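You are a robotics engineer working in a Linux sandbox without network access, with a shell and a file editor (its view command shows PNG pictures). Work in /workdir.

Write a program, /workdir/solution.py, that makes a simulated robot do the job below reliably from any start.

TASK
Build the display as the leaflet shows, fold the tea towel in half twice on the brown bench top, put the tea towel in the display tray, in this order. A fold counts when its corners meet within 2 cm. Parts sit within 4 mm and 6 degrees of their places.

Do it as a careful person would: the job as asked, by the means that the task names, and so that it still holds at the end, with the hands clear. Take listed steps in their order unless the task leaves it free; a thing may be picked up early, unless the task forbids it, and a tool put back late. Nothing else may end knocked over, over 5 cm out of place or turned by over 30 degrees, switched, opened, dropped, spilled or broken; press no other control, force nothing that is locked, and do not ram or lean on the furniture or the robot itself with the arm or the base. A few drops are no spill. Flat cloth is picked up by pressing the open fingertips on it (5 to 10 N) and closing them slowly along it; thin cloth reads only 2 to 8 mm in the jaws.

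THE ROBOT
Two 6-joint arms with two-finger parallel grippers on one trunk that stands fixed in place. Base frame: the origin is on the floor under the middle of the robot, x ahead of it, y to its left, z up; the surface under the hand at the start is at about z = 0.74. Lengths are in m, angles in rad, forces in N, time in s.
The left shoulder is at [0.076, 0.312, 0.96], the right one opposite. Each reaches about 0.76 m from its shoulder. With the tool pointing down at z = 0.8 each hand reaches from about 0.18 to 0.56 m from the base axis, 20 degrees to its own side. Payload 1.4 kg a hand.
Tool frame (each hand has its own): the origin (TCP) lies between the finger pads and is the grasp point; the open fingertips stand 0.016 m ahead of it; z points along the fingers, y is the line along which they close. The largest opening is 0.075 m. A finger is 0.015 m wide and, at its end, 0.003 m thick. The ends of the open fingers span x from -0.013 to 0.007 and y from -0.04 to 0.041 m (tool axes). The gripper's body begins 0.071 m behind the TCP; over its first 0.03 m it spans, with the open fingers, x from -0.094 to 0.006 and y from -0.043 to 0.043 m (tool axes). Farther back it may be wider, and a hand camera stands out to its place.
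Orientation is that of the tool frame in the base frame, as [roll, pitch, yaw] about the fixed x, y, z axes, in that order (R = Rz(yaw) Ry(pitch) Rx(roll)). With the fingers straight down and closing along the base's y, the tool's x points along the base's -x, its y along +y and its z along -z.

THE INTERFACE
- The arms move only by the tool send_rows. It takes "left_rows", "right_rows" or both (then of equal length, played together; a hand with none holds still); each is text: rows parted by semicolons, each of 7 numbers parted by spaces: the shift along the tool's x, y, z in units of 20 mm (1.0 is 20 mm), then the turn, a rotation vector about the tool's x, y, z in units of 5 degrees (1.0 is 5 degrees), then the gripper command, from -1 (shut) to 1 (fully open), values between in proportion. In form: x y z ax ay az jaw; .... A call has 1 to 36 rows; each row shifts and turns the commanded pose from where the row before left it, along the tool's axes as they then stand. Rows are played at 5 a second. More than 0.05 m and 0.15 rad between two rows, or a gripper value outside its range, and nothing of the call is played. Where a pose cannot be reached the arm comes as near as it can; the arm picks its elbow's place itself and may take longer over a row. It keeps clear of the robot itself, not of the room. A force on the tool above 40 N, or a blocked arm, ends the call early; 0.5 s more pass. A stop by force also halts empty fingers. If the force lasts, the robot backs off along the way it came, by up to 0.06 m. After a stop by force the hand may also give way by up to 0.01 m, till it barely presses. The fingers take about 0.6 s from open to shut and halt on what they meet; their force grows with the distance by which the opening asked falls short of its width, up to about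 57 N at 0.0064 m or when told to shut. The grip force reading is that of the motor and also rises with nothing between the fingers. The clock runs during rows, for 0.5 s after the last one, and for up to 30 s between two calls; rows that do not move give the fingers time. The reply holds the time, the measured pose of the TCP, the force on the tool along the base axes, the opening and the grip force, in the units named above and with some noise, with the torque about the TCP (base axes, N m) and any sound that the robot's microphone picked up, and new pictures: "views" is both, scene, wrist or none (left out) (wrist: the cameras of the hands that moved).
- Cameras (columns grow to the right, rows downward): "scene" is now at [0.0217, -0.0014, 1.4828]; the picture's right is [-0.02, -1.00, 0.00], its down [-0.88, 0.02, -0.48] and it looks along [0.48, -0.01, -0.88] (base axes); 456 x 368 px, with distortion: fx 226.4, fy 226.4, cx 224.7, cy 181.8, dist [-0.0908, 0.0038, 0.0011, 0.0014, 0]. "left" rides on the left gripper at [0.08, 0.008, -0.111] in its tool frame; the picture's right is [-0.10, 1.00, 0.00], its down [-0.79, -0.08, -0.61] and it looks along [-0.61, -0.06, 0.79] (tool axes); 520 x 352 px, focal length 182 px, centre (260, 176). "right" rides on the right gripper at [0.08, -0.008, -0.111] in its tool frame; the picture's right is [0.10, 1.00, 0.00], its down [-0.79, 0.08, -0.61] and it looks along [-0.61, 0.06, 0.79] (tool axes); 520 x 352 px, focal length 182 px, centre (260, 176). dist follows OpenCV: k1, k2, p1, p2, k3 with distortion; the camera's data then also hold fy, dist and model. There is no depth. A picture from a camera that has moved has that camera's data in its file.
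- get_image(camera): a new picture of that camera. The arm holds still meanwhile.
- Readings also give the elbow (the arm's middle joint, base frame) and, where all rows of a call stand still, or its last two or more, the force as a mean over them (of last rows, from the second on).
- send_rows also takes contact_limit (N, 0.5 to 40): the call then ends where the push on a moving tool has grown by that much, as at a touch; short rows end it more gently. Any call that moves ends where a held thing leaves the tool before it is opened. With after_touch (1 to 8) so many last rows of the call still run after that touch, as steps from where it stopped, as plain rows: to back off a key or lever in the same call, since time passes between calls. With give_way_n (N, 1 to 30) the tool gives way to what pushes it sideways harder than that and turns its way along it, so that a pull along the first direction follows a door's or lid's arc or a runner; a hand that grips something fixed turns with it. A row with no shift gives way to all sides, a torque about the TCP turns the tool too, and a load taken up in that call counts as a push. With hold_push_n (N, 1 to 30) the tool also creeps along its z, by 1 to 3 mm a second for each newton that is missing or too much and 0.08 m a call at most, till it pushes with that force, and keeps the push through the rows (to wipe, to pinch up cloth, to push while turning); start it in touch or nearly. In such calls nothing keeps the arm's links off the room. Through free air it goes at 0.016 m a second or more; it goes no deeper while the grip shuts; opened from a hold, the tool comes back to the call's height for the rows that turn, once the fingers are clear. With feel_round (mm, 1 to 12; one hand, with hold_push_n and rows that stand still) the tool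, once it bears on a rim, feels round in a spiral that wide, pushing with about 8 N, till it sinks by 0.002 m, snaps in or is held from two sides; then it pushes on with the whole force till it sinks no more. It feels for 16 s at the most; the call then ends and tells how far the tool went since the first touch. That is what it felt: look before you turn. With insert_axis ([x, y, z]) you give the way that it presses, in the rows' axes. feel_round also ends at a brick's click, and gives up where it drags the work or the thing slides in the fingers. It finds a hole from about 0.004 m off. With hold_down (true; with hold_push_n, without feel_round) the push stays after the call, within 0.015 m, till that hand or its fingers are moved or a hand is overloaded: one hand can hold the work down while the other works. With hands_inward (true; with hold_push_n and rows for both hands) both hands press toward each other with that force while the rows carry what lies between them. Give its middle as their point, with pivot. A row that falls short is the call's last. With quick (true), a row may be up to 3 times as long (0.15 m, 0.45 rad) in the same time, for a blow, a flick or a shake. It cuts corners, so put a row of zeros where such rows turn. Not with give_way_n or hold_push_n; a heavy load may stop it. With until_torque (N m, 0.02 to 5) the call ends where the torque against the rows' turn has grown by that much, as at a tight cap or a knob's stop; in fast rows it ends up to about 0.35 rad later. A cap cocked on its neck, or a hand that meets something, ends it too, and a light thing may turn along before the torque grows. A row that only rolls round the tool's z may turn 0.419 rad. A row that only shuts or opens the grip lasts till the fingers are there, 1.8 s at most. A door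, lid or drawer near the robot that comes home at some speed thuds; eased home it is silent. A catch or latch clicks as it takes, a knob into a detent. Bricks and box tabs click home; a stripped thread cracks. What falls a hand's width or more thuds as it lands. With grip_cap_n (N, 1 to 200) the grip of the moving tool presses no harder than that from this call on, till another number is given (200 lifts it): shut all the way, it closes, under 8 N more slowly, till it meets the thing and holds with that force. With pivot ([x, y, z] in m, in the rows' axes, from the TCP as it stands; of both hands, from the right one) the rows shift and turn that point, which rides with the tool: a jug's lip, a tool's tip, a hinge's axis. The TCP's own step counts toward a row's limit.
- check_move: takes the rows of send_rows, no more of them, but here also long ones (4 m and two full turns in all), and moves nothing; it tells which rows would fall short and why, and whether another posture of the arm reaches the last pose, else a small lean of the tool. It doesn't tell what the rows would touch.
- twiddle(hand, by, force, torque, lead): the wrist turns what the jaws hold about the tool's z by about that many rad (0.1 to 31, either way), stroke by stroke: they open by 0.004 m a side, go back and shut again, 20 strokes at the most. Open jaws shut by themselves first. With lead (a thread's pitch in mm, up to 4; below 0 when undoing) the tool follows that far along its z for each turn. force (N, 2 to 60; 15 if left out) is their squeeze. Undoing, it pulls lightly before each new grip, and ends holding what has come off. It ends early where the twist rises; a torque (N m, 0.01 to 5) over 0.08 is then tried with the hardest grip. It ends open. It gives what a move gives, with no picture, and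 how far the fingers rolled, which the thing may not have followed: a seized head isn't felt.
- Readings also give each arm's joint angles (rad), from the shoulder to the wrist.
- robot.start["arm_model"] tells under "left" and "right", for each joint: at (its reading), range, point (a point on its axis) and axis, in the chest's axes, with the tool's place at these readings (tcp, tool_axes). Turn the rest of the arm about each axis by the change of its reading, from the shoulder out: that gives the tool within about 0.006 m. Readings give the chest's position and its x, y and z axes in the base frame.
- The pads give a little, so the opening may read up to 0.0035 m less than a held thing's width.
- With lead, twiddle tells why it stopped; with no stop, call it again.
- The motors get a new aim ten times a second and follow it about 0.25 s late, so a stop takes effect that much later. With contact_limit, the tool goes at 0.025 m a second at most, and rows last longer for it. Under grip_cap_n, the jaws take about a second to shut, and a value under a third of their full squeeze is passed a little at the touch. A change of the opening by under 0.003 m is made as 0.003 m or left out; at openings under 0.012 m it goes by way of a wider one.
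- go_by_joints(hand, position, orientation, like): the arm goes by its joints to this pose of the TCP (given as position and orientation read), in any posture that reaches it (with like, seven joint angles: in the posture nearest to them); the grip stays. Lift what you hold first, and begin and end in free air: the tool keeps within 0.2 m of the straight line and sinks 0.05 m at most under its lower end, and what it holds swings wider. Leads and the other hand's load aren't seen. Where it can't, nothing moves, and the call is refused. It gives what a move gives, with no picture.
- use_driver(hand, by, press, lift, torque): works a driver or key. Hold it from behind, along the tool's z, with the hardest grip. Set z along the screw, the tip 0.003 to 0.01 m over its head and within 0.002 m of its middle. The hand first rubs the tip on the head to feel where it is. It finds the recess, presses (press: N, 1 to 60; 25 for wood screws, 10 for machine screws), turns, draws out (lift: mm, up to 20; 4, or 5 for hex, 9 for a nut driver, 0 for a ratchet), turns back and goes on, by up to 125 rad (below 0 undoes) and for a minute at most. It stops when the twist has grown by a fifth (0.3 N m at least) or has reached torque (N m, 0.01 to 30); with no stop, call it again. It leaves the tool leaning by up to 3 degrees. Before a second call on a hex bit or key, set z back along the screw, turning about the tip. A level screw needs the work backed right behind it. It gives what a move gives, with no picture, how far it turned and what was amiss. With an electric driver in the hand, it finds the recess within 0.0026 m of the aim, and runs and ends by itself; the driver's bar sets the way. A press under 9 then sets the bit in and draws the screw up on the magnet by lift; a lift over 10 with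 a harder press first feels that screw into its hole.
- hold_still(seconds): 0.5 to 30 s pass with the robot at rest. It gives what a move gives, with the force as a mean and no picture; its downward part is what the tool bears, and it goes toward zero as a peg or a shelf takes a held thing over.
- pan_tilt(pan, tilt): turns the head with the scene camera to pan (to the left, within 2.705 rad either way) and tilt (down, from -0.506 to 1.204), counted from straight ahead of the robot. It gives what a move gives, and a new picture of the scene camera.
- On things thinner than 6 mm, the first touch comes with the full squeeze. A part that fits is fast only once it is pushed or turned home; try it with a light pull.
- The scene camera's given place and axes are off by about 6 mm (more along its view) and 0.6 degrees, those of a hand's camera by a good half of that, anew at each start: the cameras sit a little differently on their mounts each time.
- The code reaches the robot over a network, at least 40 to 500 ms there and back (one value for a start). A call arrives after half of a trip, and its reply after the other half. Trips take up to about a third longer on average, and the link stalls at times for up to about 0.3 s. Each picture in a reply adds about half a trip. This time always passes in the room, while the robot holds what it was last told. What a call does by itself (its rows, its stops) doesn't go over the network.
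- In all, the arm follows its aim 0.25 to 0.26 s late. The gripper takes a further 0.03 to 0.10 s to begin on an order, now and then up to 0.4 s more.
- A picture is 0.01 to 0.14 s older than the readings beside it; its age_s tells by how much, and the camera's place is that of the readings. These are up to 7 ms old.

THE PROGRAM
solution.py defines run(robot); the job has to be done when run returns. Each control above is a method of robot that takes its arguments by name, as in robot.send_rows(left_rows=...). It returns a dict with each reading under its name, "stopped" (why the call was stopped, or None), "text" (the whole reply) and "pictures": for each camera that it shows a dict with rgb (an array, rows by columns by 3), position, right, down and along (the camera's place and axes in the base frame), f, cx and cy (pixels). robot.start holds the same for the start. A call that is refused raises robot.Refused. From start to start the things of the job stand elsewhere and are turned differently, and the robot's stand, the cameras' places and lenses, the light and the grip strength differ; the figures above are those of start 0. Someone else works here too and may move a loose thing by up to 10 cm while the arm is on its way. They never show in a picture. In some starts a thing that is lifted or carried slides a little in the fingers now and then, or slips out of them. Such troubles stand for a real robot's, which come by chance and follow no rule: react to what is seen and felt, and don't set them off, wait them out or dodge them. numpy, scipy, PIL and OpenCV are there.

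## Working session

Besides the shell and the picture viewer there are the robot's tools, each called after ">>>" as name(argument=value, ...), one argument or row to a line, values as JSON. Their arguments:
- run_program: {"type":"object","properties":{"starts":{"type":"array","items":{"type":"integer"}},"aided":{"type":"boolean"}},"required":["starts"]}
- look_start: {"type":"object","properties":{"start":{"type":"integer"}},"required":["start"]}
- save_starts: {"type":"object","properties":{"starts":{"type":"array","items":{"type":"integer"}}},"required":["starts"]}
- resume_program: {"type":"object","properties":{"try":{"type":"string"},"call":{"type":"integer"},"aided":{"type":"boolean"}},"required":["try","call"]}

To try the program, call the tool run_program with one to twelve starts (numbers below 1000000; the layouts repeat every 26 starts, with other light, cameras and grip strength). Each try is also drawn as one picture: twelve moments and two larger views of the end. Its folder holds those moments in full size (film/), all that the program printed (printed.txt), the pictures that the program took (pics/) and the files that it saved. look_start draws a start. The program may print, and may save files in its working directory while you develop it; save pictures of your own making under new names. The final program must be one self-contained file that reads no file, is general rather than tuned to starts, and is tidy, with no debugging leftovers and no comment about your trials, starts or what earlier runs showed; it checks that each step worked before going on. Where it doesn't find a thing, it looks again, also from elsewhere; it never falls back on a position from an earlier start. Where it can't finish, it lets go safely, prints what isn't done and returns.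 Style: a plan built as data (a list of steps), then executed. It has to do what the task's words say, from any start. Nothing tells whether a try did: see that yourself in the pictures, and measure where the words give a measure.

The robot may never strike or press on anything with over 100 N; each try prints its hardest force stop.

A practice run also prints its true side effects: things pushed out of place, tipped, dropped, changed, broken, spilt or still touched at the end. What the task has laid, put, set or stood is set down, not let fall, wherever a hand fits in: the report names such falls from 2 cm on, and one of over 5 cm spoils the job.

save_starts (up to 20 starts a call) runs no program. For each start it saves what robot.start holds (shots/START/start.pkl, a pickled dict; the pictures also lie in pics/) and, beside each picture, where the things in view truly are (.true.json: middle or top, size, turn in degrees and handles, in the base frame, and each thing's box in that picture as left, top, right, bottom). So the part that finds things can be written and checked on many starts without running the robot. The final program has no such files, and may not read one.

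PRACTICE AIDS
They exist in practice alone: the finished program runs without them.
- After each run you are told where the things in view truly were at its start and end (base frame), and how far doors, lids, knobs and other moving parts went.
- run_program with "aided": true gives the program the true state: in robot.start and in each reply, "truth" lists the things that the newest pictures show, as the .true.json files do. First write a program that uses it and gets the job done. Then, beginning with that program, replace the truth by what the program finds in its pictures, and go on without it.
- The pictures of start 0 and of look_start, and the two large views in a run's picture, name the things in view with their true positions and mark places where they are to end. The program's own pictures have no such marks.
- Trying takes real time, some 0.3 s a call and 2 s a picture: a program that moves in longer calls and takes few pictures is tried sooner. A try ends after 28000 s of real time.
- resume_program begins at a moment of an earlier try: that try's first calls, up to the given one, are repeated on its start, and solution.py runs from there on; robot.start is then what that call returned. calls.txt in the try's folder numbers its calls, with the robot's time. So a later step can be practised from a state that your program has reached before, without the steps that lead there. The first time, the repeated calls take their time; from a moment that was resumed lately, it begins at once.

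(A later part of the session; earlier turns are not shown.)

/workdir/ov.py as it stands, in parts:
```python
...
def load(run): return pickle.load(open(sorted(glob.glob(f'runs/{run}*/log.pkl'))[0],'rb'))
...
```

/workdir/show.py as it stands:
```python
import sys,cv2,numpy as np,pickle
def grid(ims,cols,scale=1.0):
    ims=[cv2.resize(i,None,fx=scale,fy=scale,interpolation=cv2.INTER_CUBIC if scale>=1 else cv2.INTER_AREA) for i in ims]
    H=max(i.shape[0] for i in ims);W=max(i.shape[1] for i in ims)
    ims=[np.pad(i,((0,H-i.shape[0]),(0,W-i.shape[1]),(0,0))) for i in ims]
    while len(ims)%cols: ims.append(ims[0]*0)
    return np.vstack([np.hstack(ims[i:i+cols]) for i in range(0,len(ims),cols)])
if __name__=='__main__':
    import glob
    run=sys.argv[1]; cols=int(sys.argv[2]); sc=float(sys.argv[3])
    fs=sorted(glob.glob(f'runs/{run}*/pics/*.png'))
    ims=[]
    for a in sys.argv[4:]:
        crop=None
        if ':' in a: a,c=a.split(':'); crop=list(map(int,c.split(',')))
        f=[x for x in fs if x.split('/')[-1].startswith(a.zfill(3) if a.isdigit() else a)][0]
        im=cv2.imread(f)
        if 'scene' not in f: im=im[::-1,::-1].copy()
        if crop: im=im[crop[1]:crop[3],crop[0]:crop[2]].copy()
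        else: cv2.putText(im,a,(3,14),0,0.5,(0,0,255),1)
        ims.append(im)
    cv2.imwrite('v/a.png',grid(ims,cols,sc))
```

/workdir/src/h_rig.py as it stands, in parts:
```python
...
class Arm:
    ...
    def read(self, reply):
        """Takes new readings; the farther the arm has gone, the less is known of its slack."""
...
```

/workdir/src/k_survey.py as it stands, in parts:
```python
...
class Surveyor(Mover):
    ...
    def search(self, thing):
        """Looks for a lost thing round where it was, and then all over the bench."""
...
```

```bash
cd /workdir; cat src/z_main.py; cat src/k_survey.py | sed -n 60,147p; tail -30 runs/064_start347/printed.txt | cut -c1-250
```

```text
ATTEMPTS = 5


def make_plan(job):
    world = job.world
    tray, sign = world.tray, world.sign
    holes = [Socket(tray, (x, RAIL_Y, RAIL_Z), POST_DEPTH) for x in (HOLE_X, -HOLE_X)]
    return [
        ("calibrate the hand cameras", job.calibrate_cameras),
        ("find the things", job.survey),
        ("calibrate the left arm", job.calibrate_arm, "left"),
        ("calibrate the right arm", job.calibrate_arm, "right"),
        ("set the tray up for building", job.set_tray_up),
        ("fit the label", job.fit, world.label, Socket(tray, (0, RAIL_Y, RAIL_Z), LABEL_DEPTH)),
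        ("fit the first post", job.fit, world.posts[0], holes[0]),
        ("fit the second post", job.fit, world.posts[1], holes[1]),
        ("fit the sign", job.fit, sign, Socket(tray, SIGN_SEAT + UP * SIGN_DEPTH, SIGN_DEPTH)),
        ("fit the hoop", job.fit, world.hoop, Socket(sign, (0, 0, 0.05), HOOP_DEPTH)),
        ("set the display straight", job.true_up, True),
        ("slide the tray aside", job.set_tray_aside),
        ("turn the towel", job.turn_towel, (0.11, 0.11)),
        ("fold the towel once", job.fold),
        ("check the first fold", job.check_fold),
        ("turn the doubled towel", job.turn_towel, (0.11, 0.06), 0),
        ("fold the towel again", job.fold),
        ("check the second fold", job.check_fold),
        ("push the folded towel back", job.push_towel_back),
        ("fetch the tray", job.fetch_tray),
        ("lay the towel in the tray", job.stow_towel),
        ("set the tray clear of the robot", job.clear_tray),
        ("check the display", job.true_up),
        ("take the hands away", job.recover),
    ]


class Job(Folder):
    """The whole job, and the ways out of trouble."""

    def recover(self):
        """Lets go of the towel, frees the empty hands from whatever they touch and takes them out of the way."""
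        if self.cloth_held:
            self.cloth_held = False
            self.rig.follow({side: line(arm.tool, shifted(arm.tool, UP * min(0, BENCH_Z + 0.05 - arm.tool[2, 3])), 0.01)
                             for side, arm in self.arm.items()}, free=False)
            self.rig.set_jaws(dict.fromkeys(SIDE, 0.04), 4)
        for side, arm in self.arm.items():
            for thing in self.held(side):
                if arm.width < 0.002:
                    thing.lose()
            if not self.held(side) and self.room(side, arm.q, self.obstacles(side)) < 0.015:
                self.let_go(side, min(OPENING, arm.width + 0.02))
        for side in SIDE:
            if not self.held(side):
                self.park(side)
        self.look("scene", self.world.things)

    def give_up(self):
        """Puts down what the hands still hold."""
        for side in SIDE:
            for thing in self.held(side):
                self.put_down(side, thing)
        self.recover()


def carry_out(job, entry):
    """Tries a step a few times. Returns whether it worked."""
    name, action, *arguments = entry
    for attempt in range(ATTEMPTS):
        try:
            if attempt:
                job.recover()
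            job.care = 1.0
            action(*arguments)
            return True
        except Exception as trouble:
            print(f"Trouble when trying to {name}: {trouble}")
    return False


def run(robot):
    job = Job(World(robot))
    plan = make_plan(job)
    for count, entry in enumerate(plan):
        if not carry_out(job, entry):
            carry_out(job, ("let go safely", job.give_up))
            print("Not done:", "; ".join(name for name, *_ in plan[count:]))
            return
    print("The job is done.")
        world = self.world
        for pan in (0.0, 0.3, -0.3):
            self.find_missing(world.turn_head(pan, 1.1))
            if not self.missing():
                break
        if pan:
            world.turn_head(0.0, 1.1)
        for side in SIDE:
            for y in (0.45, 0.25) if self.missing() else ():
                for T in self.viewpoints(side, np.array([0.45, -SIDE[side] * y, BENCH_Z]), [(0.42, 0, 0.3)]):
                    self.go(side, T)
                    self.find_missing(world.picture(side))
        if self.missing():
            raise Trouble("not found: " + ", ".join(self.missing()))

    def calibrate_arm(self, side):
        """Looks at the things on one side from several postures, which shows the joints' offsets."""
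        world = self.world
        things = [world.tray] if side == "right" else [world.block, world.sign, world.label, world.hoop, *world.posts]
        target = np.mean([thing.middle for thing in things[:4]], 0)
        good = 0
        for T in self.viewpoints(side, target, CALIBRATION_VIEWS):
            self.go(side, T)
            view = world.picture(side)
            seen = [thing for thing in things if world.see(view, thing)]
            good += bool(seen)
            if world.tray in seen:
                world.orient_tray(view)
        if good < 2:
            raise Trouble(f"the {side} camera recognises too little")

    def confirm(self, camera, thing):
        """Makes sure in a new picture that a thing is where it is believed, or finds it close by."""
        world, view = self.world, self.world.picture(camera)
        hosts = [thing]
        while isinstance(hosts[0].parent, Thing):
            hosts.insert(0, hosts[0].parent)
        seen = [world.see(view, host) for host in hosts]
        moved = seen[0] is False and hosts[0].parent is None and not seen[-1]
        if moved and world.find(view, hosts[0], hosts[0].middle, 0.16):
            seen = [world.see(view, host) for host in hosts]
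        if seen[-1] is False:
            raise Missing(f"the {thing.name} is not where it was")

    def look_closely(self, target, wishes):
        """Takes the nearer hand to where it sees a place well. Returns which hand that is."""
        side = "left" if target[1] > -0.1 or self.held("right") else "right"
        self.make_way(OTHER[side], target)
        for T in islice(self.viewpoints(side, target, wishes), 1):
            self.go(side, T)
        return side

    def face(self, side, thing):
        """Takes a picture of a flat thing, as squarely as the hand can."""
        outward = heading_of(thing.middle - arm_base(side))
        wishes = sorted(product([0.24], (0, -0.45, 0.45, -0.9, 0.9), (0.2, 0.55, 0.9, 1.25)),
                        key=lambda wish: -abs(tool_axes(outward + wish[1], wish[2]) @ SIGHT @ thing.T[:3, 1]))
        for T in islice(self.viewpoints(side, thing.middle, wishes), 1):
            self.go(side, T)
        return self.world.picture(side)

    def locate(self, thing):
        """Makes sure with the head's camera, or else with a hand's, where a thing is."""
        for attempt in range(3 * thing.known):
            for side in SIDE:
                if attempt == 1 and not self.held(side):
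                    self.park(side)
            camera = "scene" if attempt < 2 else self.look_closely(thing.middle, CALIBRATION_VIEWS)
            with suppress(Missing):
                return self.confirm(camera, thing)
        self.search(thing)

    def search(self, thing):
        """Looks for a lost thing round where it was, and then all over the bench."""
        world, last = self.world, np.r_[thing.middle[:2], BENCH_Z]
        places = lattice((world.front + 0.15, world.front + 0.42), (-0.48, 0.48), (BENCH_Z, BENCH_Z), (2, 4, 1))
        for place in [last, *sorted(places, key=lambda place: np.linalg.norm(place - last))]:
            thing.lose()
            camera = self.look_closely(place, [(0.33, heading, 0.25) for heading in (0, 0.6, -0.6)])
            if world.find(world.picture(camera), thing, place, 0.3, any_way=True):
                if self.look(self.look_closely(thing.middle, CALIBRATION_VIEWS[1:]), [thing]):
                    if thing.shape in LETTERING:
                        view = self.face(camera, thing)
                        world.see(view, thing)
                        world.orient_board(view, thing)
                    return
        thing.lose()
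        raise Trouble(f"the {thing.name} is not to be found")
4:24 5:46 6:114 7:173 8:229 9:294 10:357  true True  D p 61,149,47 /0 | p -60,150,47 /0 | s 0,150,107 0/0 | l 1,150,23 -1/0 | h 1,150,158 -1/0
11:376 12:395 13:409  w 2.4 2.4 L0.3 s125  469 F1 W10 1,-7 6,-7 t17 0.54
15:469 16:483  w 7.2 2.4 L0.8 s125  528 F2 W19 -17,1 -16,0 -2,-7 -1,-8 t45 0.27 0321
18:528 19:542 20:584  w 3.1 2.2 L-0.3 s0Trouble when trying to lay the towel in the tray: the fingers have not caught all plies
 w 4.8 3.1 L-0.3 s0  649 S W41 -39,14 -40,4 0,3 -1,-7 t54 0.24
  in tray [-109.    4.]
21:649 Trouble when trying to set the tray clear of the robot: the tray is not to be found
Trouble when trying to set the tray clear of the robot: the tray is not to be found
Trouble when trying to set the tray clear of the robot: the tray is not to be found
Trouble when trying to set the tray clear of the robot: the tray is not to be found
22:753  true True23:758   D p 59,151,47 /0 | p -60,150,47 /0 | s -0,150,107 1/0 | l -1,150,23 1/0 | h 0,151,158 0/0
calls 763 sim 1718s real 1992s cpu 197s
```

```bash
cd /workdir; python3 ov.py 064_start347 540-660 | cut -c1-200; python3 - <<'E'
from lib import *
import ov
L=ov.load('064_start347')
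for e in L:
    if 540<=e['n']<=660:
        print(e['n'],e['cam'],[(t['centre'],t['yaw']) for t in e['truth'] if t['name']=='display tray' and 'centre' in t], [t['own_corners'] for t in e['truth'] if t['name']=='tea towel'])
E
RAW=1 python3 ov.py 064_start347 4 1 582-650; sed -n 585,650p runs/064_start347/calls.txt | tr '\n' ' '
```

```text
545 s 
546 s tray True q0.68 s1.32 n241|q0.69 s1.32 n241 u1 [ 1 -7  0] yaw -0 tilt 0/0
549 r tray True q0.86 s1.22 n118|q0.87 s1.21 n118 u1 [ 1 -7  0] yaw -0 tilt 0/0
551 r tray True q0.88 s1.18 n105|q0.85 s1.18 n99 u1 [ 1 -7  0] yaw -0 tilt 0/0
558 r tray True q0.74 s0.96 n61|q0.66 s0.95 n62 u8 [ 0 -6  0] yaw 0 tilt 0/0
560 r tray True q0.83 s0.98 n71|q0.77 s0.97 n70 u1 [-1 -4  0] yaw 1 tilt 0/0
564 r tray True q0.83 s1.19 n117|q0.71 s1.15 n142 u3 [ 0 -4  0] yaw 0 tilt 0/0
565 s tray True q0.78 s1.35 n194|q0.76 s1.34 n193 u1 [-1 -6  0] yaw 0 tilt 0/0
567 r tray True q0.88 s1.33 n150|q0.88 s1.34 n150 u4 [-1 -6  0] yaw 0 tilt 0/0
569 r tray True q0.81 s1.24 n114|q0.80 s1.22 n115 u2 [-1 -6  0] yaw 0 tilt 0/0
577 r tray True q0.90 s1.20 n67|q0.84 s1.15 n68 u3 [-2 -2  0] yaw 1 tilt 0/0
579 r tray True q0.91 s1.17 n66|q0.92 s1.18 n66 u1 [0 0 0] yaw 0 tilt 0/0
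583 r tray True q0.88 s1.31 n149|q0.87 s1.31 n149 u2 [ 0 -2  0] yaw 1 tilt 0/0
584 s tray True q0.50 s1.22 n190|q0.49 s1.24 n188 u3 [ 0 -3  0] yaw 2 tilt 0/0
587 s 
588 s tray True q0.55 s1.21 n215|q0.61 s1.22 n220 u5 [ 0 -4  0] yaw 1 tilt 0/0
592 s 
593 l 
594 r 
612 s leaflet True q0.96 s1.49 n70|q0.96 s1.49 n70 u0 ; tray True q0.59 s1.20 n211|q0.66 s1.22 n213 u2 [-1 -4  0] yaw 1 tilt 0/0; post block True q0.88 s1.29 n138|q0.88 s1.28 n138 u9 [ 2 -2  0] yaw 4 
615 s 
616 s tray True q0.61 s1.22 n216|q0.66 s1.22 n234 u0 [-1 -5  0] yaw 1 tilt 0/0
620 s 
621 l 
622 r 
649 s 
650 s tray False q0.11 s0.29 n220|q0.26 s0.52 n155 u0 [72 50  0] yaw -11 tilt 0/0
653 s tray False q0.10 s0.28 n210|q0.22 s0.55 n163 u0 [72 50  0] yaw -11 tilt 0/0
655 l tray False q0.13 s0.38 n194|q0.19 s0.62 n198 u0 [72 50  0] yaw -11 tilt 0/0
657 l 
660 r 
545 scene [([0.357, -0.428, 0.754], -90.0)] [[[0.618, -0.097, 0.741], [0.618, -0.092, 0.751], [0.635, -0.09, 0.743], [0.635, -0.098, 0.741]]]
546 scene [([0.357, -0.428, 0.754], -90.0)] [[[0.618, -0.097, 0.741], [0.618, -0.092, 0.751], [0.635, -0.09, 0.743], [0.635, -0.098, 0.741]]]
549 right [([0.357, -0.428, 0.754], -90.0)] [[[0.618, -0.097, 0.741], [0.618, -0.092, 0.751], [0.635, -0.09, 0.743], [0.635, -0.098, 0.741]]]
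551 right [([0.357, -0.428, 0.754], -90.0)] [[[0.618, -0.097, 0.741], [0.618, -0.092, 0.751], [0.635, -0.09, 0.743], [0.635, -0.098, 0.741]]]
558 right [([0.339, -0.192, 0.754], -139.0)] [[[0.618, -0.097, 0.741], [0.618, -0.092, 0.751], [0.635, -0.09, 0.743], [0.635, -0.098, 0.741]]]
560 right [([0.336, -0.18, 0.754], -142.0)] [[[0.618, -0.097, 0.741], [0.618, -0.092, 0.751], [0.635, -0.09, 0.743], [0.635, -0.098, 0.741]]]
564 right [([0.336, -0.18, 0.754], -142.0)] [[[0.618, -0.097, 0.741], [0.618, -0.092, 0.751], [0.635, -0.09, 0.743], [0.635, -0.098, 0.741]]]
565 scene [([0.336, -0.18, 0.754], -142.0)] [[[0.618, -0.097, 0.741], [0.618, -0.092, 0.751], [0.635, -0.09, 0.743], [0.635, -0.098, 0.741]]]
567 right [([0.336, -0.18, 0.754], -142.0)] [[[0.618, -0.097, 0.741], [0.618, -0.092, 0.751], [0.635, -0.09, 0.743], [0.635, -0.098, 0.741]]]
569 right [([0.336, -0.18, 0.754], -142.0)] [[[0.618, -0.097, 0.741], [0.618, -0.092, 0.751], [0.635, -0.09, 0.743], [0.635, -0.098, 0.741]]]
577 right [([0.33, -0.047, 0.754], -169.0)] [[[0.618, -0.097, 0.741], [0.618, -0.092, 0.751], [0.635, -0.09, 0.743], [0.635, -0.098, 0.741]]]
579 right [([0.326, -0.044, 0.754], -170.0)] [[[0.618, -0.097, 0.741], [0.618, -0.092, 0.751], [0.635, -0.09, 0.743], [0.635, -0.098, 0.741]]]
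583 right [([0.326, -0.043, 0.754], -171.0)] [[[0.618, -0.097, 0.741], [0.618, -0.092, 0.751], [0.635, -0.09, 0.743], [0.635, -0.098, 0.741]]]
584 scene [([0.326, -0.043, 0.754], -171.0)] [[[0.618, -0.097, 0.741], [0.618, -0.092, 0.751], [0.635, -0.09, 0.743], [0.635, -0.098, 0.741]]]
587 scene [([0.326, -0.043, 0.754], -171.0)] [[[0.618, -0.097, 0.741], [0.618, -0.092, 0.751], [0.635, -0.09, 0.743], [0.635, -0.098, 0.741]]]
588 scene [([0.326, -0.043, 0.754], -171.0)] [[[0.618, -0.097, 0.741], [0.618, -0.092, 0.751], [0.635, -0.09, 0.743], [0.635, -0.098, 0.741]]]
592 scene [([0.326, -0.043, 0.754], -171.0)] [[[0.618, -0.097, 0.741], [0.618, -0.092, 0.751], [0.635, -0.09, 0.743], [0.635, -0.098, 0.741]]]
593 left [([0.326, -0.043, 0.754], -171.0)] [[[0.618, -0.097, 0.741], [0.618, -0.092, 0.751], [0.635, -0.09, 0.743], [0.635, -0.098, 0.741]]]
594 right [([0.326, -0.043, 0.754], -171.0)] [[[0.618, -0.097, 0.741], [0.618, -0.092, 0.751], [0.635, -0.09, 0.743], [0.635, -0.098, 0.741]]]
612 scene [([0.326, -0.043, 0.754], -171.0)] [[[0.599, -0.104, 0.741], [0.599, -0.102, 0.751], [0.629, -0.095, 0.743], [0.63, -0.1, 0.741]]]
615 scene [([0.326, -0.043, 0.754], -171.0)] [[[0.599, -0.104, 0.741], [0.599, -0.102, 0.751], [0.629, -0.095, 0.743], [0.63, -0.1, 0.741]]]
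616 scene [([0.326, -0.043, 0.754], -171.0)] [[[0.599, -0.104, 0.741], [0.599, -0.102, 0.751], [0.629, -0.095, 0.743], [0.63, -0.1, 0.741]]]
620 scene [([0.326, -0.043, 0.754], -171.0)] [[[0.599, -0.104, 0.741], [0.599, -0.102, 0.751], [0.629, -0.095, 0.743], [0.63, -0.1, 0.741]]]
621 left [([0.326, -0.043, 0.754], -171.0)] [[[0.599, -0.104, 0.741], [0.599, -0.102, 0.751], [0.629, -0.095, 0.743], [0.63, -0.1, 0.741]]]
622 right [([0.326, -0.043, 0.754], -171.0)] [[[0.599, -0.104, 0.741], [0.599, -0.102, 0.751], [0.629, -0.095, 0.743], [0.63, -0.1, 0.741]]]
649 scene [([0.253, -0.098, 0.754], -159.0)] [[[0.344, -0.17, 0.746], [0.344, -0.174, 0.757], [0.384, -0.178, 0.755], [0.383, -0.185, 0.749]]]
650 scene [([0.253, -0.098, 0.754], -159.0)] [[[0.344, -0.17, 0.746], [0.344, -0.174, 0.757], [0.384, -0.178, 0.755], [0.383, -0.185, 0.749]]]
653 scene [([0.253, -0.098, 0.754], -159.0)] [[[0.344, -0.17, 0.746], [0.344, -0.174, 0.757], [0.384, -0.178, 0.755], [0.383, -0.185, 0.749]]]
655 left [([0.253, -0.098, 0.754], -159.0)] [[[0.344, -0.17, 0.746], [0.344, -0.174, 0.757], [0.384, -0.178, 0.755], [0.383, -0.185, 0.749]]]
657 left [([0.253, -0.098, 0.754], -159.0)] [[[0.344, -0.17, 0.746], [0.344, -0.174, 0.757], [0.384, -0.178, 0.755], [0.383, -0.185, 0.749]]]
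660 right [([0.253, -0.098, 0.754], -159.0)] [[[0.344, -0.17, 0.746], [0.344, -0.174, 0.757], [0.384, -0.178, 0.755], [0.383, -0.185, 0.749]]]
585 1244.2 s send_rows 586 1250.5 s send_rows 587 1250.7 s get_image 588 1252.0 s get_image 589 1255.3 s send_rows 590 1261.2 s send_rows 591 1268.5 s send_rows 592 1268.7 s get_image 593 1269.0 s get_image 594 1269.3 s get_image 595 1271.3 s send_rows 596 1272.4 s send_rows 597 1273.5 s send_rows 598 1274.7 s send_rows 599 1276.2 s send_rows 600 1277.9 s send_rows 601 1279.2 s send_rows 602 1280.5 s send_rows 603 1281.8 s send_rows 604 1283.1 s send_rows 605 1284.4 s send_rows 606 1286.3 s send_rows 607 1287.6 s send_rows 608 1290.1 s send_rows 609 1292.6 s send_rows 610 1298.7 s send_rows 611 1305.7 s send_rows 612 1305.9 s get_image 613 1309.2 s send_rows 614 1310.7 s send_rows 615 1310.9 s get_image 616 1312.2 s get_image 617 1314.3 s send_rows 618 1320.3 s send_rows 619 1327.1 s send_rows 620 1327.3 s get_image 621 1327.6 s get_image 622 1327.9 s get_image 623 1329.8 s send_rows 624 1330.8 s send_rows 625 1332.0 s send_rows 626 1333.1 s send_rows 627 1334.6 s send_rows 628 1336.3 s send_rows 629 1337.6 s send_rows 630 1339.4 s send_rows 631 1340.7 s send_rows 632 1342.0 s send_rows 633 1343.5 s send_rows 634 1345.0 s send_rows 635 1346.5 s send_rows 636 1348.4 s send_rows 637 1349.9 s send_rows 638 1351.4 s send_rows 639 1353.1 s send_rows 640 1356.3 s send_rows 641 1357.6 s send_rows 642 1359.8 s send_rows 643 1362.1 s send_rows 644 1363.4 s send_rows 645 1364.3 s go_by_joints 646 1370.7 s send_rows 647 1378.8 s send_rows 648 1379.9 s send_rows 649 1380.1 s get_image 650 1380.5 s get_image 
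```

View /workdir/v/a.png

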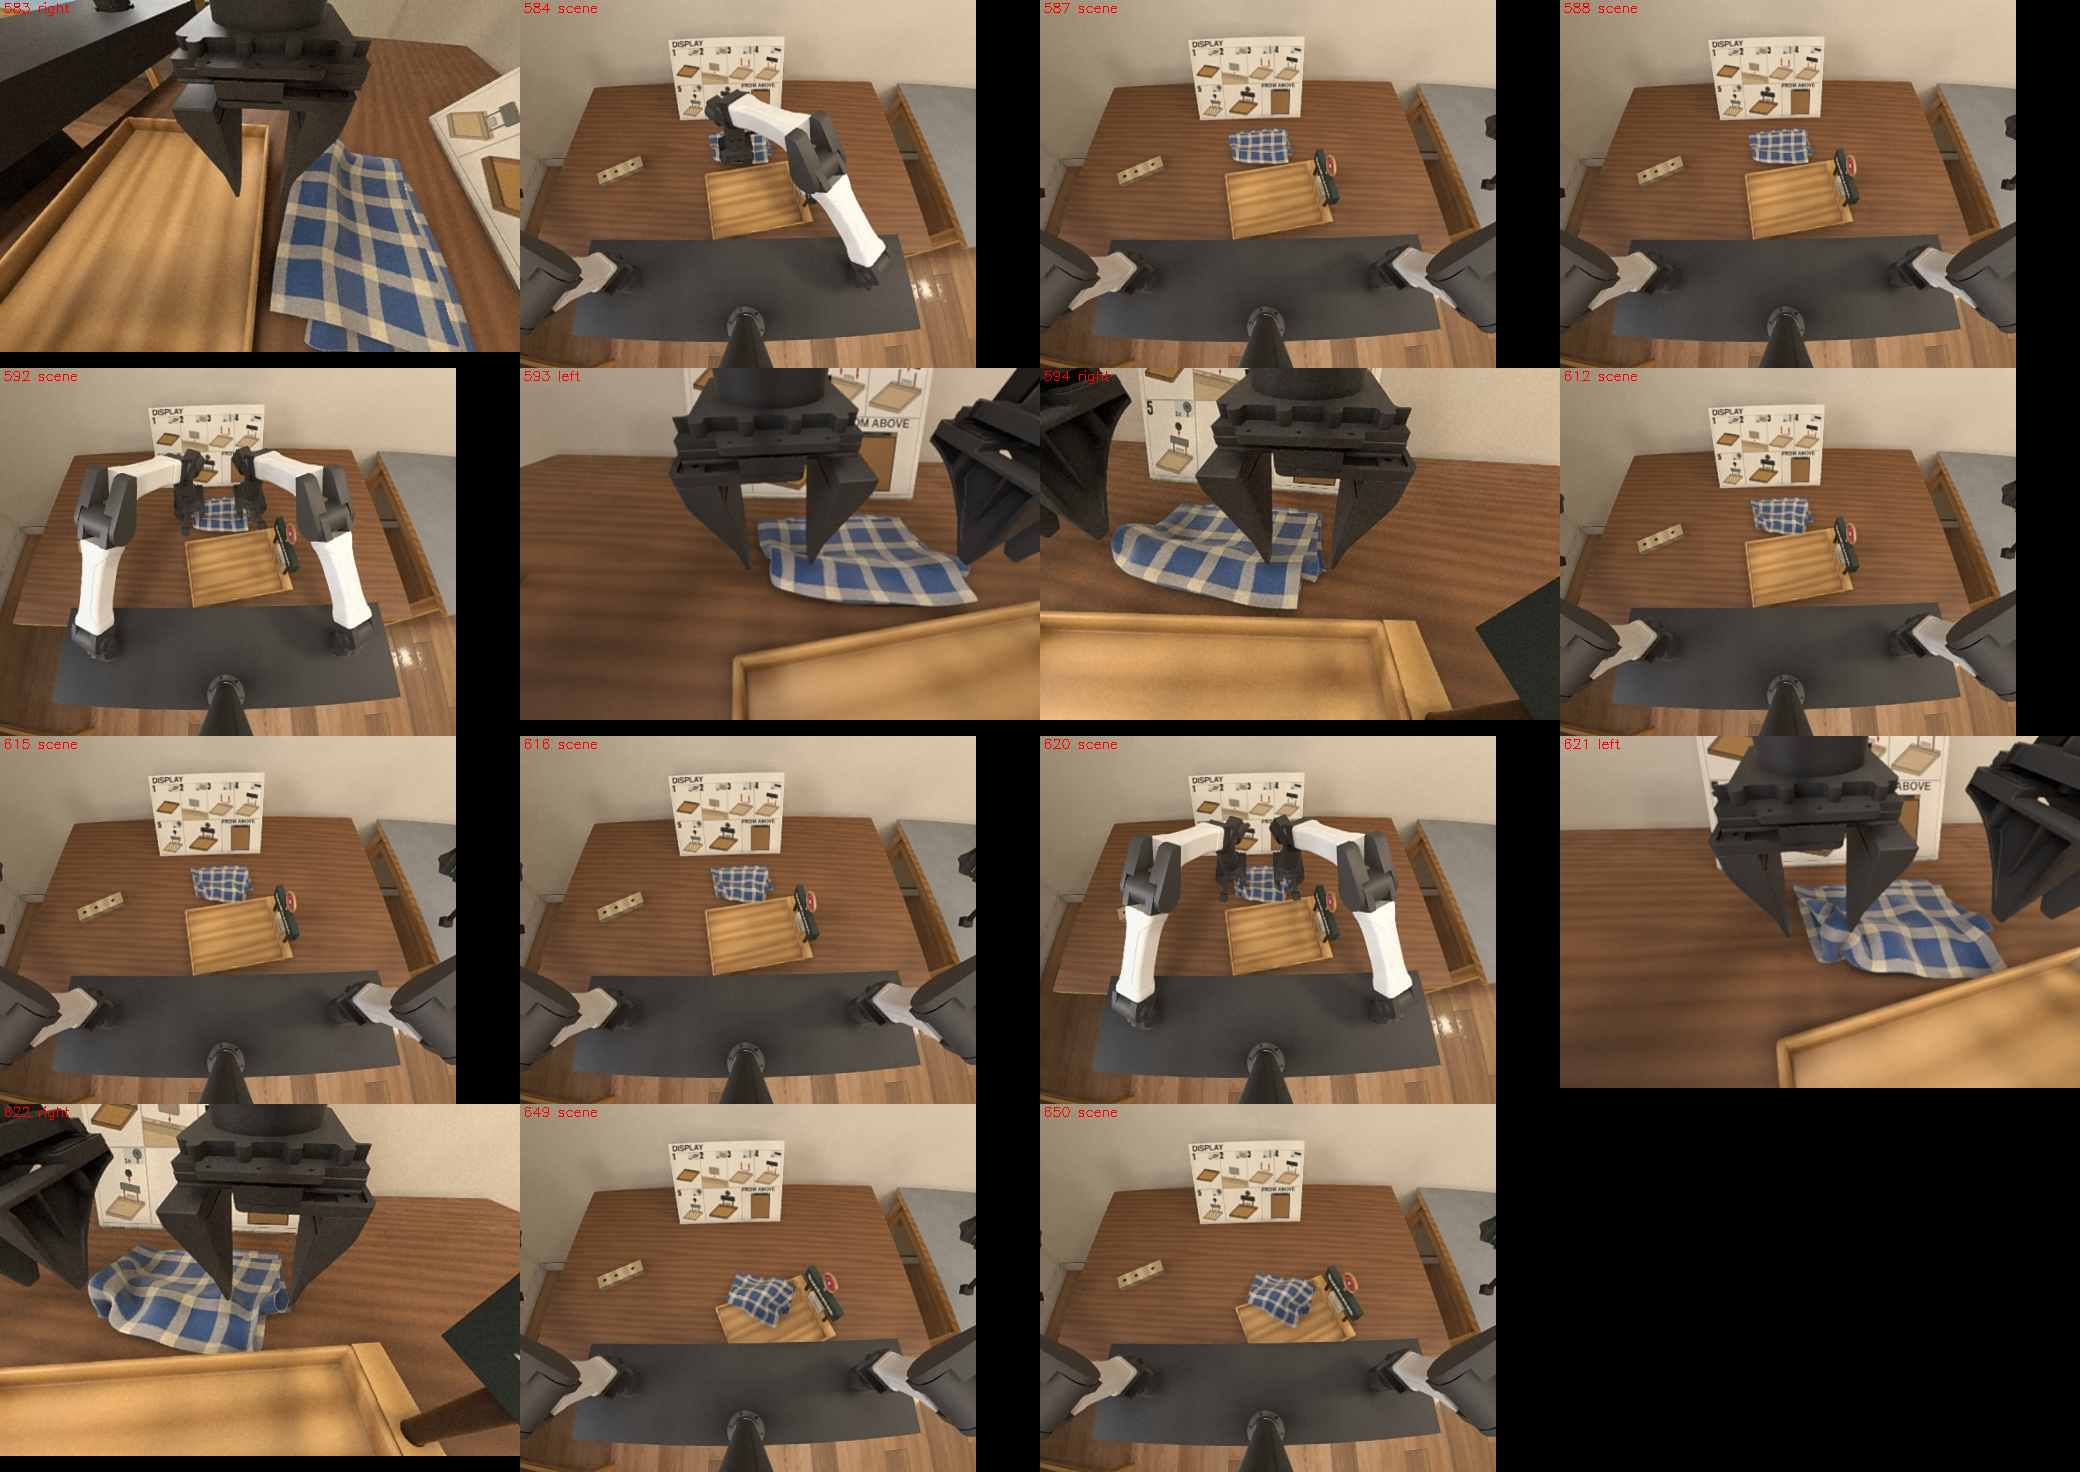

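```bash
cd /workdir; grep -E "^(63[4-9]|64[0-8]) " runs/064_start347/texts.txt | sed 's/joints allow[^|]*//g' | cut -c1-600; grep -l "out of reach" runs/06[0-4]*/texts.txt | head -30; sed -n 1,20p src/i_world.py; grep -n "def blue_share" -A12 src/i_world.py; grep -n "def see" -A50 src/i_world.py
```

```text
634 send_rows time_s: 1345.0 | left_contact_force: [1.0, 3.2, 25.5] | left_mean force: [1.56, 2.4, 24.84] | left_gripper_width: 0.0048 | right_contact_force: [0.4, -1.9, 14.5] | right_mean force: [2.26, -0.93, 15.62] | right_gripper_width: 0.0031 | left | right 
635 send_rows time_s: 1346.5 | left_contact_force: [0.8, 4.4, 26.5] | left_mean force: [0.81, 4.94, 25.76] | left_gripper_width: 0.0048 | right_contact_force: [1.3, -4.0, 15.8] | right_mean force: [1.26, -3.04, 15.73] | right_gripper_width: 0.0031 | left | right 
636 send_rows time_s: 1348.4 | left_contact_force: [0.9, -0.7, 0.2] | left_gripper_width: 0.0041 | right_contact_force: [-0.8, 0.1, -1.9] | right_gripper_width: 0.0029 | left | right 
637 send_rows time_s: 1349.9 | left_contact_force: [-2.5, 1.3, 0.2] | left_gripper_width: 0.0036 | right_contact_force: [-7.1, -3.3, 0.2] | right_gripper_width: 0.0029 | left | right 
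638 send_rows time_s: 1351.4 | left_contact_force: [4.4, -1.7, 0.1] | left_gripper_width: 0.0026 | right_contact_force: [5.1, 3.8, -0.7] | right_gripper_width: 0.0029 | left | right 
639 send_rows time_s: 1353.1 | left_contact_force: [5.9, -1.4, -0.4] | left_gripper_width: 0.0026 | right_contact_force: [4.0, 2.7, -0.7] | right_gripper_width: 0.0029 | left | right 
640 send_rows time_s: 1356.3 | left_contact_force: [11.7, 6.4, 11.6] | left_gripper_width: 0.0026 | right_contact_force: [3.9, 0.8, -0.7] | right_gripper_width: 0.0029 | left | right 
641 send_rows time_s: 1357.6 | left_contact_force: [13.7, 5.1, 13.4] | left_gripper_width: 0.0024 | right_contact_force: [3.4, 0.0, 1.2] | right_gripper_width: 0.0029 | left | right 
642 send_rows time_s: 1359.8 | left_contact_force: [1.9, 0.1, 6.3] | left_mean force: [0.68, 0.76, 5.07] | left_gripper_width: 0.024 | right_contact_force: [-2.4, -1.3, 1.4] | right_mean force: [-2.9, -2.17, 1.2] | right_gripper_width: 0.0242 | left | right 
643 send_rows time_s: 1362.1 | left_contact_force: [-0.1, -0.9, -2.0] | left_gripper_width: 0.0485 | right_contact_force: [-0.1, 0.6, -1.5] | right_gripper_width: 0.0482 | left | right 
644 send_rows time_s: 1363.4 | left_contact_force: [-1.8, 1.8, 0.5] | left_gripper_width: 0.0485 | right_contact_force: [-0.5, -0.1, -1.3] | right_gripper_width: 0.0482 | left 
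645 go_by_joints time_s: 1364.3 | left_contact_force: [-0.8, 0.1, -0.2] | left_gripper_width: 0.0485 | right_contact_force: [-0.7, 0.0, -2.1] | right_gripper_width: 0.0482
646 send_rows time_s: 1370.7 | left_contact_force: [2.4, 1.8, 1.1] | left_gripper_width: 0.0485 | right_contact_force: [-0.3, 0.7, -1.4] | right_gripper_width: 0.0482 | left 
647 send_rows time_s: 1378.8 | left_contact_force: [1.6, 1.2, 1.9] | left_gripper_width: 0.0485 | right_contact_force: [2.3, -1.6, 2.0] | right_gripper_width: 0.0482 | right 
648 send_rows time_s: 1379.9 | left_contact_force: [1.4, 1.5, 2.1] | left_gripper_width: 0.0485 | right_contact_force: [1.2, -1.2, 2.4] | right_gripper_width: 0.0482 | right 
runs/062_start319/texts.txt
runs/064_start347/texts.txt
runs/064_start349/texts.txt


STANDING = spread(np.array([12, 12, 0.3]), np.array([0.05, 0.05, 6]))
UNEVEN = spread(np.array([2, 2, 2]), np.array([1.5, 1.5, 3]))
SEATED = spread(np.array([0.5, 0.4, 0.4]), np.array([1.2, 1.2, 1.2]))
JAW_SHADE = slabs((-0.06, 0.005, -0.02, 0.02, -0.06), (-0.06, 0.005, -0.02, 0.02, 0.016))
FINGERTIP = np.array([0.0047, 0.002, 0.0164])
LETTERING = {LABEL: 0.0295, SIGN: 0.0175}
CHECK, STRIPE = 0.046, 0.015
FACING = np.array([[1.0, 0, 0], [0, 1, 0], [-1, 0, 0], [0, -1, 0]])


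class Thing(Frame):
    """A rigid thing in the room."""

    def __init__(self, belief, name, shape):
        super().__init__(belief, None, pose(), STANDING)
        self.name, self.shape, self.known, self.play = name, shape, False, STANDING

    def put(self, parent, T, doubt, play):
292:    def blue_share(self, view, outline):
293-        """How much of what the picture shows of an outline has the towel's blue."""
294-        P = apply(outline.T, lattice((-0.5, 0.5), (-0.5, 0.5), (0, 0), (40, 40, 1)) * np.r_[outline.size, 0])
295-        uv = view.project(P)
296-        shown = view.shows(uv) & ~hidden(view.T[:3, 3], P, self.screens(view, self.tray))
297-        return (sample(view.tint("blue"), uv)[shown] > 0.6).sum() / max(1, shown.sum())
298-
299-    def bench_front(self, view):
300-        """Where the bench begins, judged by its far edge before the pale wall; None if that is unseen."""
301-        P = lattice((0.7, 1.3), (-0.45, 0.45), (BENCH_Z, BENCH_Z), (200, 31, 1)).reshape(31, -1, 3)
302-        uv = view.project(P)
303-        shown = view.shows(uv)
304-        shown[shown] = ~hidden(view.T[:3, 3], P[shown], self.screens(view))
152:    def see(self, view, thing):
153-        """Refines the pose of a thing near where it is believed. Returns whether it was recognised, None if hidden."""
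154-        shape, screens = thing.shape, self.screens(view, thing)
155-        shown, whole = (len(in_sight(view, shape, thing.T, some)[0]) for some in (screens, []))
156-        if not thing.known or shown < max(15, 0.3 * whole):
157-            return None
158-        if shape is HOOP and abs(unit(thing.middle - view.T[:3, 3]) @ thing.T[:3, 1]) < 0.3:
159-            return None
160-        doubt = self.belief.between(thing, view.camera) + spread(0.7, 0.4)
161-        match = max((Match(view, shape, anneal(view, shape, thing.T, 2 * doubt, screens, stages), doubt, screens)
162-                     for stages in (FINE, COARSE)), key=lambda match: match.merit)
163-        if match.quality < 0.75:
164-            wide = doubt + thing.play
165-            moved = Match(view, shape, anneal(view, shape, thing.T, wide, screens), wide, screens)
166-            if moved.good and moved.merit > match.merit + 0.18:
167-                self.belief.forget(thing, thing.play, 1.0)
168-                match = moved
169-        if match.good and not self.belief.fuse(view, thing, match, 35):
170-            self.belief.forget(thing, thing.play, 1.0)
171-            return self.belief.fuse(view, thing, match, 70)
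172-        return match.good if match.count >= 15 else None
173-
174-    def orient_tray(self, view):
175-        """Counts what a picture tells about which end of the tray has the rail, and turns the belief if need be."""
176-        tray, screens = self.tray, self.screens(view, self.tray)
177-        doubt = self.belief.between(tray, view.camera) + spread(np.array([3, 10, 0.5]), np.array([0.2, 0.2, 1]))
178-        kept, turned = (Match(view, TRAY, anneal(view, TRAY, T, doubt, screens), doubt, screens)
179-                        for T in (tray.T, tray.T @ pose([0, -0.012, 0], rz(np.pi))))
180-        self.rail_votes += kept.merit - turned.merit
181-        if self.rail_votes < 0:
182-            tray.put(None, on_bench(turned.T), STANDING, STANDING)
183-            self.rail_votes *= -1
184-            self.see(view, tray)
185-
186-    def orient_board(self, view, thing):
187-        """Turns the belief of a board upside down, if its lettering is seen on the wrong side of its middle."""
188-        (length, thickness, height), busy = np.ptp(thing.shape.corners, axis=0), []
189-        face = np.sign(apply(inv(thing.T), view.T[:3, 3])[1]) * thickness / 2
190-        for z in (LETTERING[thing.shape], height - LETTERING[thing.shape]):
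191-            P = apply(thing.T, lattice((-0.4 * length, 0.4 * length), (face, face), (z - 0.0015, z + 0.0015),
192-                                       (int(length / 0.002), 1, 3)))
193-            shown = ~hidden(view.T[:3, 3], P, self.screens(view, thing)).reshape(-1, 3)
194-            steps = np.diff(sample(view.tones(), view.project(P))[:, 2].reshape(-1, 3), axis=0)
195-            busy.append(np.abs(steps * shown[1:] * shown[:-1]).sum())
196-        if busy[1] > busy[0]:
197-            T = thing.T @ pose(UP * height, ry(np.pi))
198-            play = doubt_about(thing.middle, np.eye(3), STANDING + UNEVEN, T)
199-            thing.put(None, T, play / 4, play)
200-            self.see(view, thing)
201-
202:    def seeds(self, view, thing, rest, near, radius):
203-        """Spots on the bench where the picture has the colour of a thing that rests this way."""
204-        shape, cell = thing.shape, 0.005
205-        z = BENCH_Z + apply(rest, shape.middle)[2]
206-        xs, ys = np.arange(0.12, 0.95, cell), np.arange(-0.85, 0.85, cell)
207-        P = np.stack(np.meshgrid(xs, ys, [z], indexing="ij"), -1).reshape(-1, 3)
208-        uv = view.project(P)
209-        tint, blue = (sample(view.tint(colour), uv) * view.shows(uv) for colour in (shape.colour, "blue"))
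210-        size = 0.15 * np.ptp(shape.corners, axis=0).max() / cell
211-        blobs = (ndimage.gaussian_filter((tint - blue).reshape(len(xs), -1), size)
212-                 - 1.8 * ndimage.gaussian_filter(tint.reshape(len(xs), -1), 4 * size))
213-        peaks = ((blobs == ndimage.maximum_filter(blobs, 7)) & (blobs > 0.02)).ravel()
214-        peaks &= (np.abs(P[:, 0] - self.front - BENCH_DEPTH / 2) < BENCH_DEPTH / 2 - 0.01)
215-        peaks = np.nonzero(peaks & (np.linalg.norm(P[:, :2] - near[:2], axis=1) < radius))[0]
216-        peaks = peaks[~hidden(view.T[:3, 3], P[peaks], self.screens(view, thing))]
217-        return P[peaks[np.argsort(-blobs.ravel()[peaks])[:10]]]
218-
219-    def find(self, view, thing, near, radius, any_way=False, seeds=None):
220-        """Searches a part of the bench for a thing; a known one is taken to be turned by little. Returns whether it
221-        was found."""
222-        shape, screens, guesses = thing.shape, self.screens(view, thing), []
223-        yaws = heading_of(thing.T[:3, 0]) + np.radians(np.arange(-48, 49, 12) if thing.known else np.arange(0, 360, 12))
224-        least = max(0.8, thing.known * (rate(view, shape, thing.T, np.zeros((1, 6)), screens, 0.7)[0] + 0.15))
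225-        size = np.ptp(shape.corners, axis=0).max()
226-        shifts = lattice((-0.12 * size, 0.12 * size), (-0.12 * size, 0.12 * size), (0, 0), (7, 7, 1))
227-        for rest in shape.rests if any_way else shape.rests[:1]:
228-            for seed in self.seeds(view, thing, rest, near, radius) if seeds is None else seeds:
229-                tries = []
230-                for yaw in yaws:
231-                    T = pose(R=rz(yaw)) @ rest
232-                    T = shifted(T, seed - apply(T, shape.middle))
233-                    scores = rate(view, shape, T, np.c_[shifts @ T[:3, :3], 0 * shifts], screens, 2.0)
234-                    tries.append((scores.max(), shifted(T, shifts[scores.argmax()]), rest))
235-                guesses += sorted(tries, key=lambda guess: -guess[0])[:3]
236-        others = [s for other in self.things if other is not thing and not other.parent for s in other.solids]
237-        best, rough = None, spread(np.array([30 * size, 30 * size, 2]), 0.6)
238-        ends = (0, -0.024) if shape is TRAY and not thing.known else ()
239-        for _, T, rest in sorted(guesses, key=lambda guess: -guess[0])[:6]:
240-            play = doubt_about(apply(T, shape.middle), np.eye(3), STANDING + any_way * UNEVEN, T)
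241-            doubt = play + doubt_about(apply(T, shape.middle), np.eye(3), rough, T)
242-            T = anneal(view, shape, T, doubt, screens)
243-            for start in [T] + [T @ pose([0, y, 0], rz(np.pi)) for y in ends]:
244-                match = Match(view, shape, start, doubt, screens)
245-                if match.good and match.score > least and (best is None or match.score > best[0].score) and (
246-                        any_way or clearance(placed(shape.solids, match.T), others) > -0.004):
247-                    best = match, on_bench(match.T, rest), play
248-        if best is None:
249-            return False
250-        thing.put(None, best[1], best[2], best[2])
251-        self.belief.fuse(view, thing, best[0])
252-        return True
```

```bash
cd /workdir; grep -h "out of reach" runs/062_start319/texts.txt runs/064_start347/texts.txt runs/064_start349/texts.txt | cut -c1-900; ls runs/064_start347 runs/064_start347/film; python3 - <<'E'
import glob,re
for f in sorted(glob.glob('runs/064_*/printed.txt')+glob.glob('runs/062_*/printed.txt')):
    t=open(f).read()
    m=re.search(r'\n18:.*',t,re.S)
    print(f[5:18], re.sub(r'\s+',' ',m.group(0))[:230] if m else '')
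E
```

```text
70 send_rows time_s: 135.6 | left_contact_force: [2.1, -2.9, -2.7] | left_gripper_width: 0.0372 | left hand out of reach, approached as far as the arm can: row 5 (row 5: the arm would meet the robot's body; short by 0.007 m and 0.0 rad) | right_contact_force: [-0.6, 0.0, -1.8] | right_gripper_width: 0.0325 | left joints allow a turn about the tool's z of: [1.745, -1.047]
354 send_rows time_s: 728.4 | left_contact_force: [-2.3, 1.4, -0.4] | left_gripper_width: 0.0749 | right_contact_force: [2.1, -0.9, -2.6] | right_gripper_width: 0.019 | right hand out of reach, approached as far as the arm can: row 5 (row 5: the arm would meet the robot's body; short by 0.006 m and 0.0 rad) | right joints allow a turn about the tool's z of: [1.571, 0.0]
360 send_rows time_s: 742.4 | left_contact_force: [2.5, 0.2, 1.8] | left_gripper_width: 0.0749 | right_contact_force: [0.4, -1.0, -3.2] | right_gripper_width: 0.0449 | right hand out of reach, approached as far as the arm can: row 1 (row 1: the arm would meet the robot's body; short by 0.006 m and 0.017 rad) | right joints allow a turn about the tool's z of: [1.571, 0.0]
633 send_rows time_s: 1343.5 | left_contact_force: [-0.1, 1.9, 12.9] | left_gripper_width: 0.0175 | left hand out of reach, approached as far as the arm can: row 1 (row 1: the arm would meet the other arm; short by 0.005 m and 0.017 rad) | right_contact_force: [-3.5, -5.1, 11.4] | right_gripper_width: 0.0182 | left joints allow a turn about the tool's z of: [0.0, -1.571] | right joints allow a turn about the tool's z of: [1.396, 0.0]
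120 send_rows time_s: 228.9 | left_contact_force: [0.5, -0.5, -1.8] | left_gripper_width: 0.075 | right_contact_force: [-4.3, -1.6, 2.5] | right_gripper_width: 0.0111 | right hand out of reach, approached as far as the arm can: row 2 (row 2: the arm would meet the other arm; short by 0.011 m and 0.035 rad) | right joints allow a turn about the tool's z of: [1.745, 0.0]
runs/064_start347:
calls.txt
film
film.png
log.pkl
pics
printed.txt
solution.py
state_0.pkl
state_114.pkl
state_16.pkl
state_173.pkl
state_229.pkl
state_24.pkl
state_294.pkl
state_357.pkl
state_376.pkl
state_395.pkl
state_409.pkl
state_46.pkl
state_466.pkl
state_469.pkl
state_483.pkl
state_5.pkl
state_525.pkl
state_528.pkl
state_542.pkl
state_584.pkl
state_6.pkl
state_649.pkl
state_753.pkl
state_758.pkl
state_762.pkl
texts.txt

runs/064_start347/film:
00_0s.png
01_144s.png
02_457s.png
03_716s.png
04_973s.png
05_1113s.png
06_1210s.png
07_1311s.png
08_1460s.png
09_1610s.png
10_1713s.png
11_1718s.png
062_start312/  18:540 19:554 20:600 a -5 -4 w 4.0 3.2 L-0.3 s0Trouble when trying to lay the towel in the tray: the towel is not to be seen Trouble when trying to lay the towel in the tray: the towel is not to be seen Trouble when trying to lay
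062_start313/  18:608 19:622 [661 right lead 3]20:663 a -2 -9 w 4.1 2.9 L-0.3 s0Trouble when trying to lay the towel in the tray: the towel is not to be seen Trouble when trying to lay the towel in the tray: the towel is not to be seen Trouble 
062_start315/  18:530 Trouble when trying to push the folded towel back: no way to make room for the tray Trouble when trying to push the folded towel back: no way to make room for the tray Trouble when trying to push the folded towel back: no 
062_start317/  18:556 19:570 20:617 a -4 -5 w 4.3 6.1 L-0.3 s0Trouble when trying to lay the towel in the tray: the towel is not to be seen Trouble when trying to lay the towel in the tray: the towel is not to be seen Trouble when trying to lay
062_start319/  18:550 19:564 20:603 a 6 -14 w 6.0 2.5 L-0.3 s0Trouble when trying to lay the towel in the tray: the towel is not to be seen Trouble when trying to lay the towel in the tray: the towel is not to be seen Trouble when trying to lay
062_start320/  18:560 19:574 20:621 a 1 2 w 4.2 2.8 L-0.5 s0Trouble when trying to lay the towel in the tray: the towel is not to be seen Trouble when trying to lay the towel in the tray: the towel is not to be seen Trouble when trying to lay t
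062_start324/  18:574 19:588 20:635 a -2 1 w 3.8 3.8 L-0.3 s0Trouble when trying to lay the towel in the tray: the towel is not to be seen Trouble when trying to lay the towel in the tray: the towel is not to be seen Trouble when trying to lay 
062_start326/  18:597 19:611 20:635 a -5 -2 w 5.1 7.6 L-0.2 s0Trouble when trying to lay the towel in the tray: the towel is not to be seen Trouble when trying to lay the towel in the tray: the towel is not to be seen Trouble when trying to lay
062_start331/  18:634 19:649 [691 right lead 4]20:698 a 4 -5 w 4.7 3.9 L-0.3 s0Trouble when trying to lay the towel in the tray: the towel is not to be seen Trouble when trying to lay the towel in the tray: the towel is not to be seen Trouble w
062_start332/  18:523 19:537 20:578 a -3 -1 w 8.4 4.2 L-0.5 s0Trouble when trying to lay the towel in the tray: the towel is not to be seen Trouble when trying to lay the towel in the tray: the towel is not to be seen Trouble when trying to lay
062_start334/  18:517 19:531 20:571 a -2 -0 w 4.3 4.3 L-0.7 s0Trouble when trying to lay the towel in the tray: the towel is not to be seen Trouble when trying to lay the towel in the tray: the towel is not to be seen Trouble when trying to lay
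062_start337/  18:519 19:533 20:579 a -4 -5 w 2.1 3.6 L-0.2 s0Trouble when trying to lay the towel in the tray: the towel is not to be seen Trouble when trying to lay the towel in the tray: the towel is not to be seen Trouble when trying to lay
064_start340/  18:630 19:644 20:687 w 3.7 3.8 L-0.2 s0 722 S W18 -4,-2 0,16 1,-14 5,3 t40 0.26 in tray [14. 17.] 21:722 22:723 true True23:728 D p 60,150,47 /0 | p -60,151,47 /0 | s -0,151,107 0/0 | l -0,151,23 0/0 | h -0,151,158 0/0 calls 733 
064_start342/  18:736 19:750 20:794 w 3.4 4.6 L-0.2 s0 829 S W19 3,-1 -9,12 10,-14 -2,-1 t43 0.25 in tray [31. 30.] 21:829 22:830 true True23:835 D s -0,151,107 1/0 | l -1,150,23 0/0 | h -0,151,158 1/0 calls 840 sim 1871s real 2191s cpu 197s 
064_start344/  18:531 19:545 20:580 w 2.7 3.2 L-0.2 s0 616 S W15 -13,1 4,4 -7,-10 10,-7 t34 0.27 in tray [25. 22.] 21:616 22:617 true True23:622 D p 60,150,47 /0 | s -1,150,107 1/0 | l -1,150,23 0/0 | h -1,150,158 1/0 calls 627 sim 1342s real 1
064_start347/  18:528 19:542 20:584 w 3.1 2.2 L-0.3 s0Trouble when trying to lay the towel in the tray: the fingers have not caught all plies w 4.8 3.1 L-0.3 s0 649 S W41 -39,14 -40,4 0,3 -1,-7 t54 0.24 in tray [-109. 4.] 21:649 Trouble when tr
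064_start348/  18:563 19:577 20:621 w 3.3 3.0 L-0.5 s0 656 S W13 -2,-3 -8,-7 0,-3 -6,-7 t41 0.26 in tray [19. 7.] 21:656 22:657 true True23:662 D p 59,151,47 /0 | s -1,152,107 0/0 | l -1,151,23 0/0 | h -1,152,158 0/0 calls 667 sim 1316s real 16
064_start349/  18:689 19:703 20:748 w 4.3 4.1 L-0.5 s0 783 S W49 -11,-6 -23,-6 -24,-10 -36,-10 t53 0.26 in tray [23. 41.] 21:783 22:784 true True23:789 D p 60,150,47 /0 | s 1,150,107 0/0 | l 0,151,23 0/0 | h 1,150,158 0/0 calls 794 sim 1531s re
064_start351/  18:700 19:714 20:757 w 3.7 4.0 L-0.3 s0 792 S W34 -15,4 -26,-12 14,20 3,3 t42 0.27 in tray [20. 18.] 21:792 22:793 true False true False true FalseTrouble when trying to check the display: the display does not stand true true Tru
064_start353/  18:562 19:577 20:617 w 2.3 2.3 L-0.5 s0 652 S W24 22,11 -10,7 13,2 -19,-2 t45 0.27 in tray [30. 10.] 21:652 22:653 true False true True23:672 D p 59,150,47 /0 | p -60,150,47 /0 | s 0,150,107 0/0 | l -1,150,23 0/0 | h -1,149,158 0
064_start354/  18:596 19:610 20:654 w 2.7 4.3 L-0.5 s0 691 S W16 0,-5 -10,-6 3,9 -7,8 t34 0.26 in tray [29. 19.] 21:691 22:692 true True23:697 D p 60,150,47 /0 | p -60,151,47 /0 | s 1,151,107 0/0 | l -0,151,23 0/0 | h 1,152,158 0/0 calls 702 si
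064_start355/  18:566 19:580 20:623 w 3.5 2.7 L-0.5 s0 659 S W11 -2,2 3,7 1,0 6,5 t45 0.26 in tray [29. 33.] 21:659 22:660 true True23:665 D p 60,150,47 /0 | s 1,149,107 0/0 | l 0,151,23 0/0 | h 0,150,158 0/0 calls 670 sim 1338s real 1699s cpu 
064_start356/ 
064_start359/  18:624 19:638 20:676 w 3.1 3.1 L-0.3 s0 712 S W45 0,-2 -16,-1 33,27 17,28 t44 0.26 in tray [32. 19.] 21:712 22:713 true False true True23:732 D p 61,150,47 /0 | s 2,151,107 0/0 | l 1,150,23 0/0 | h 2,151,158 0/0 calls 737 sim 145
```

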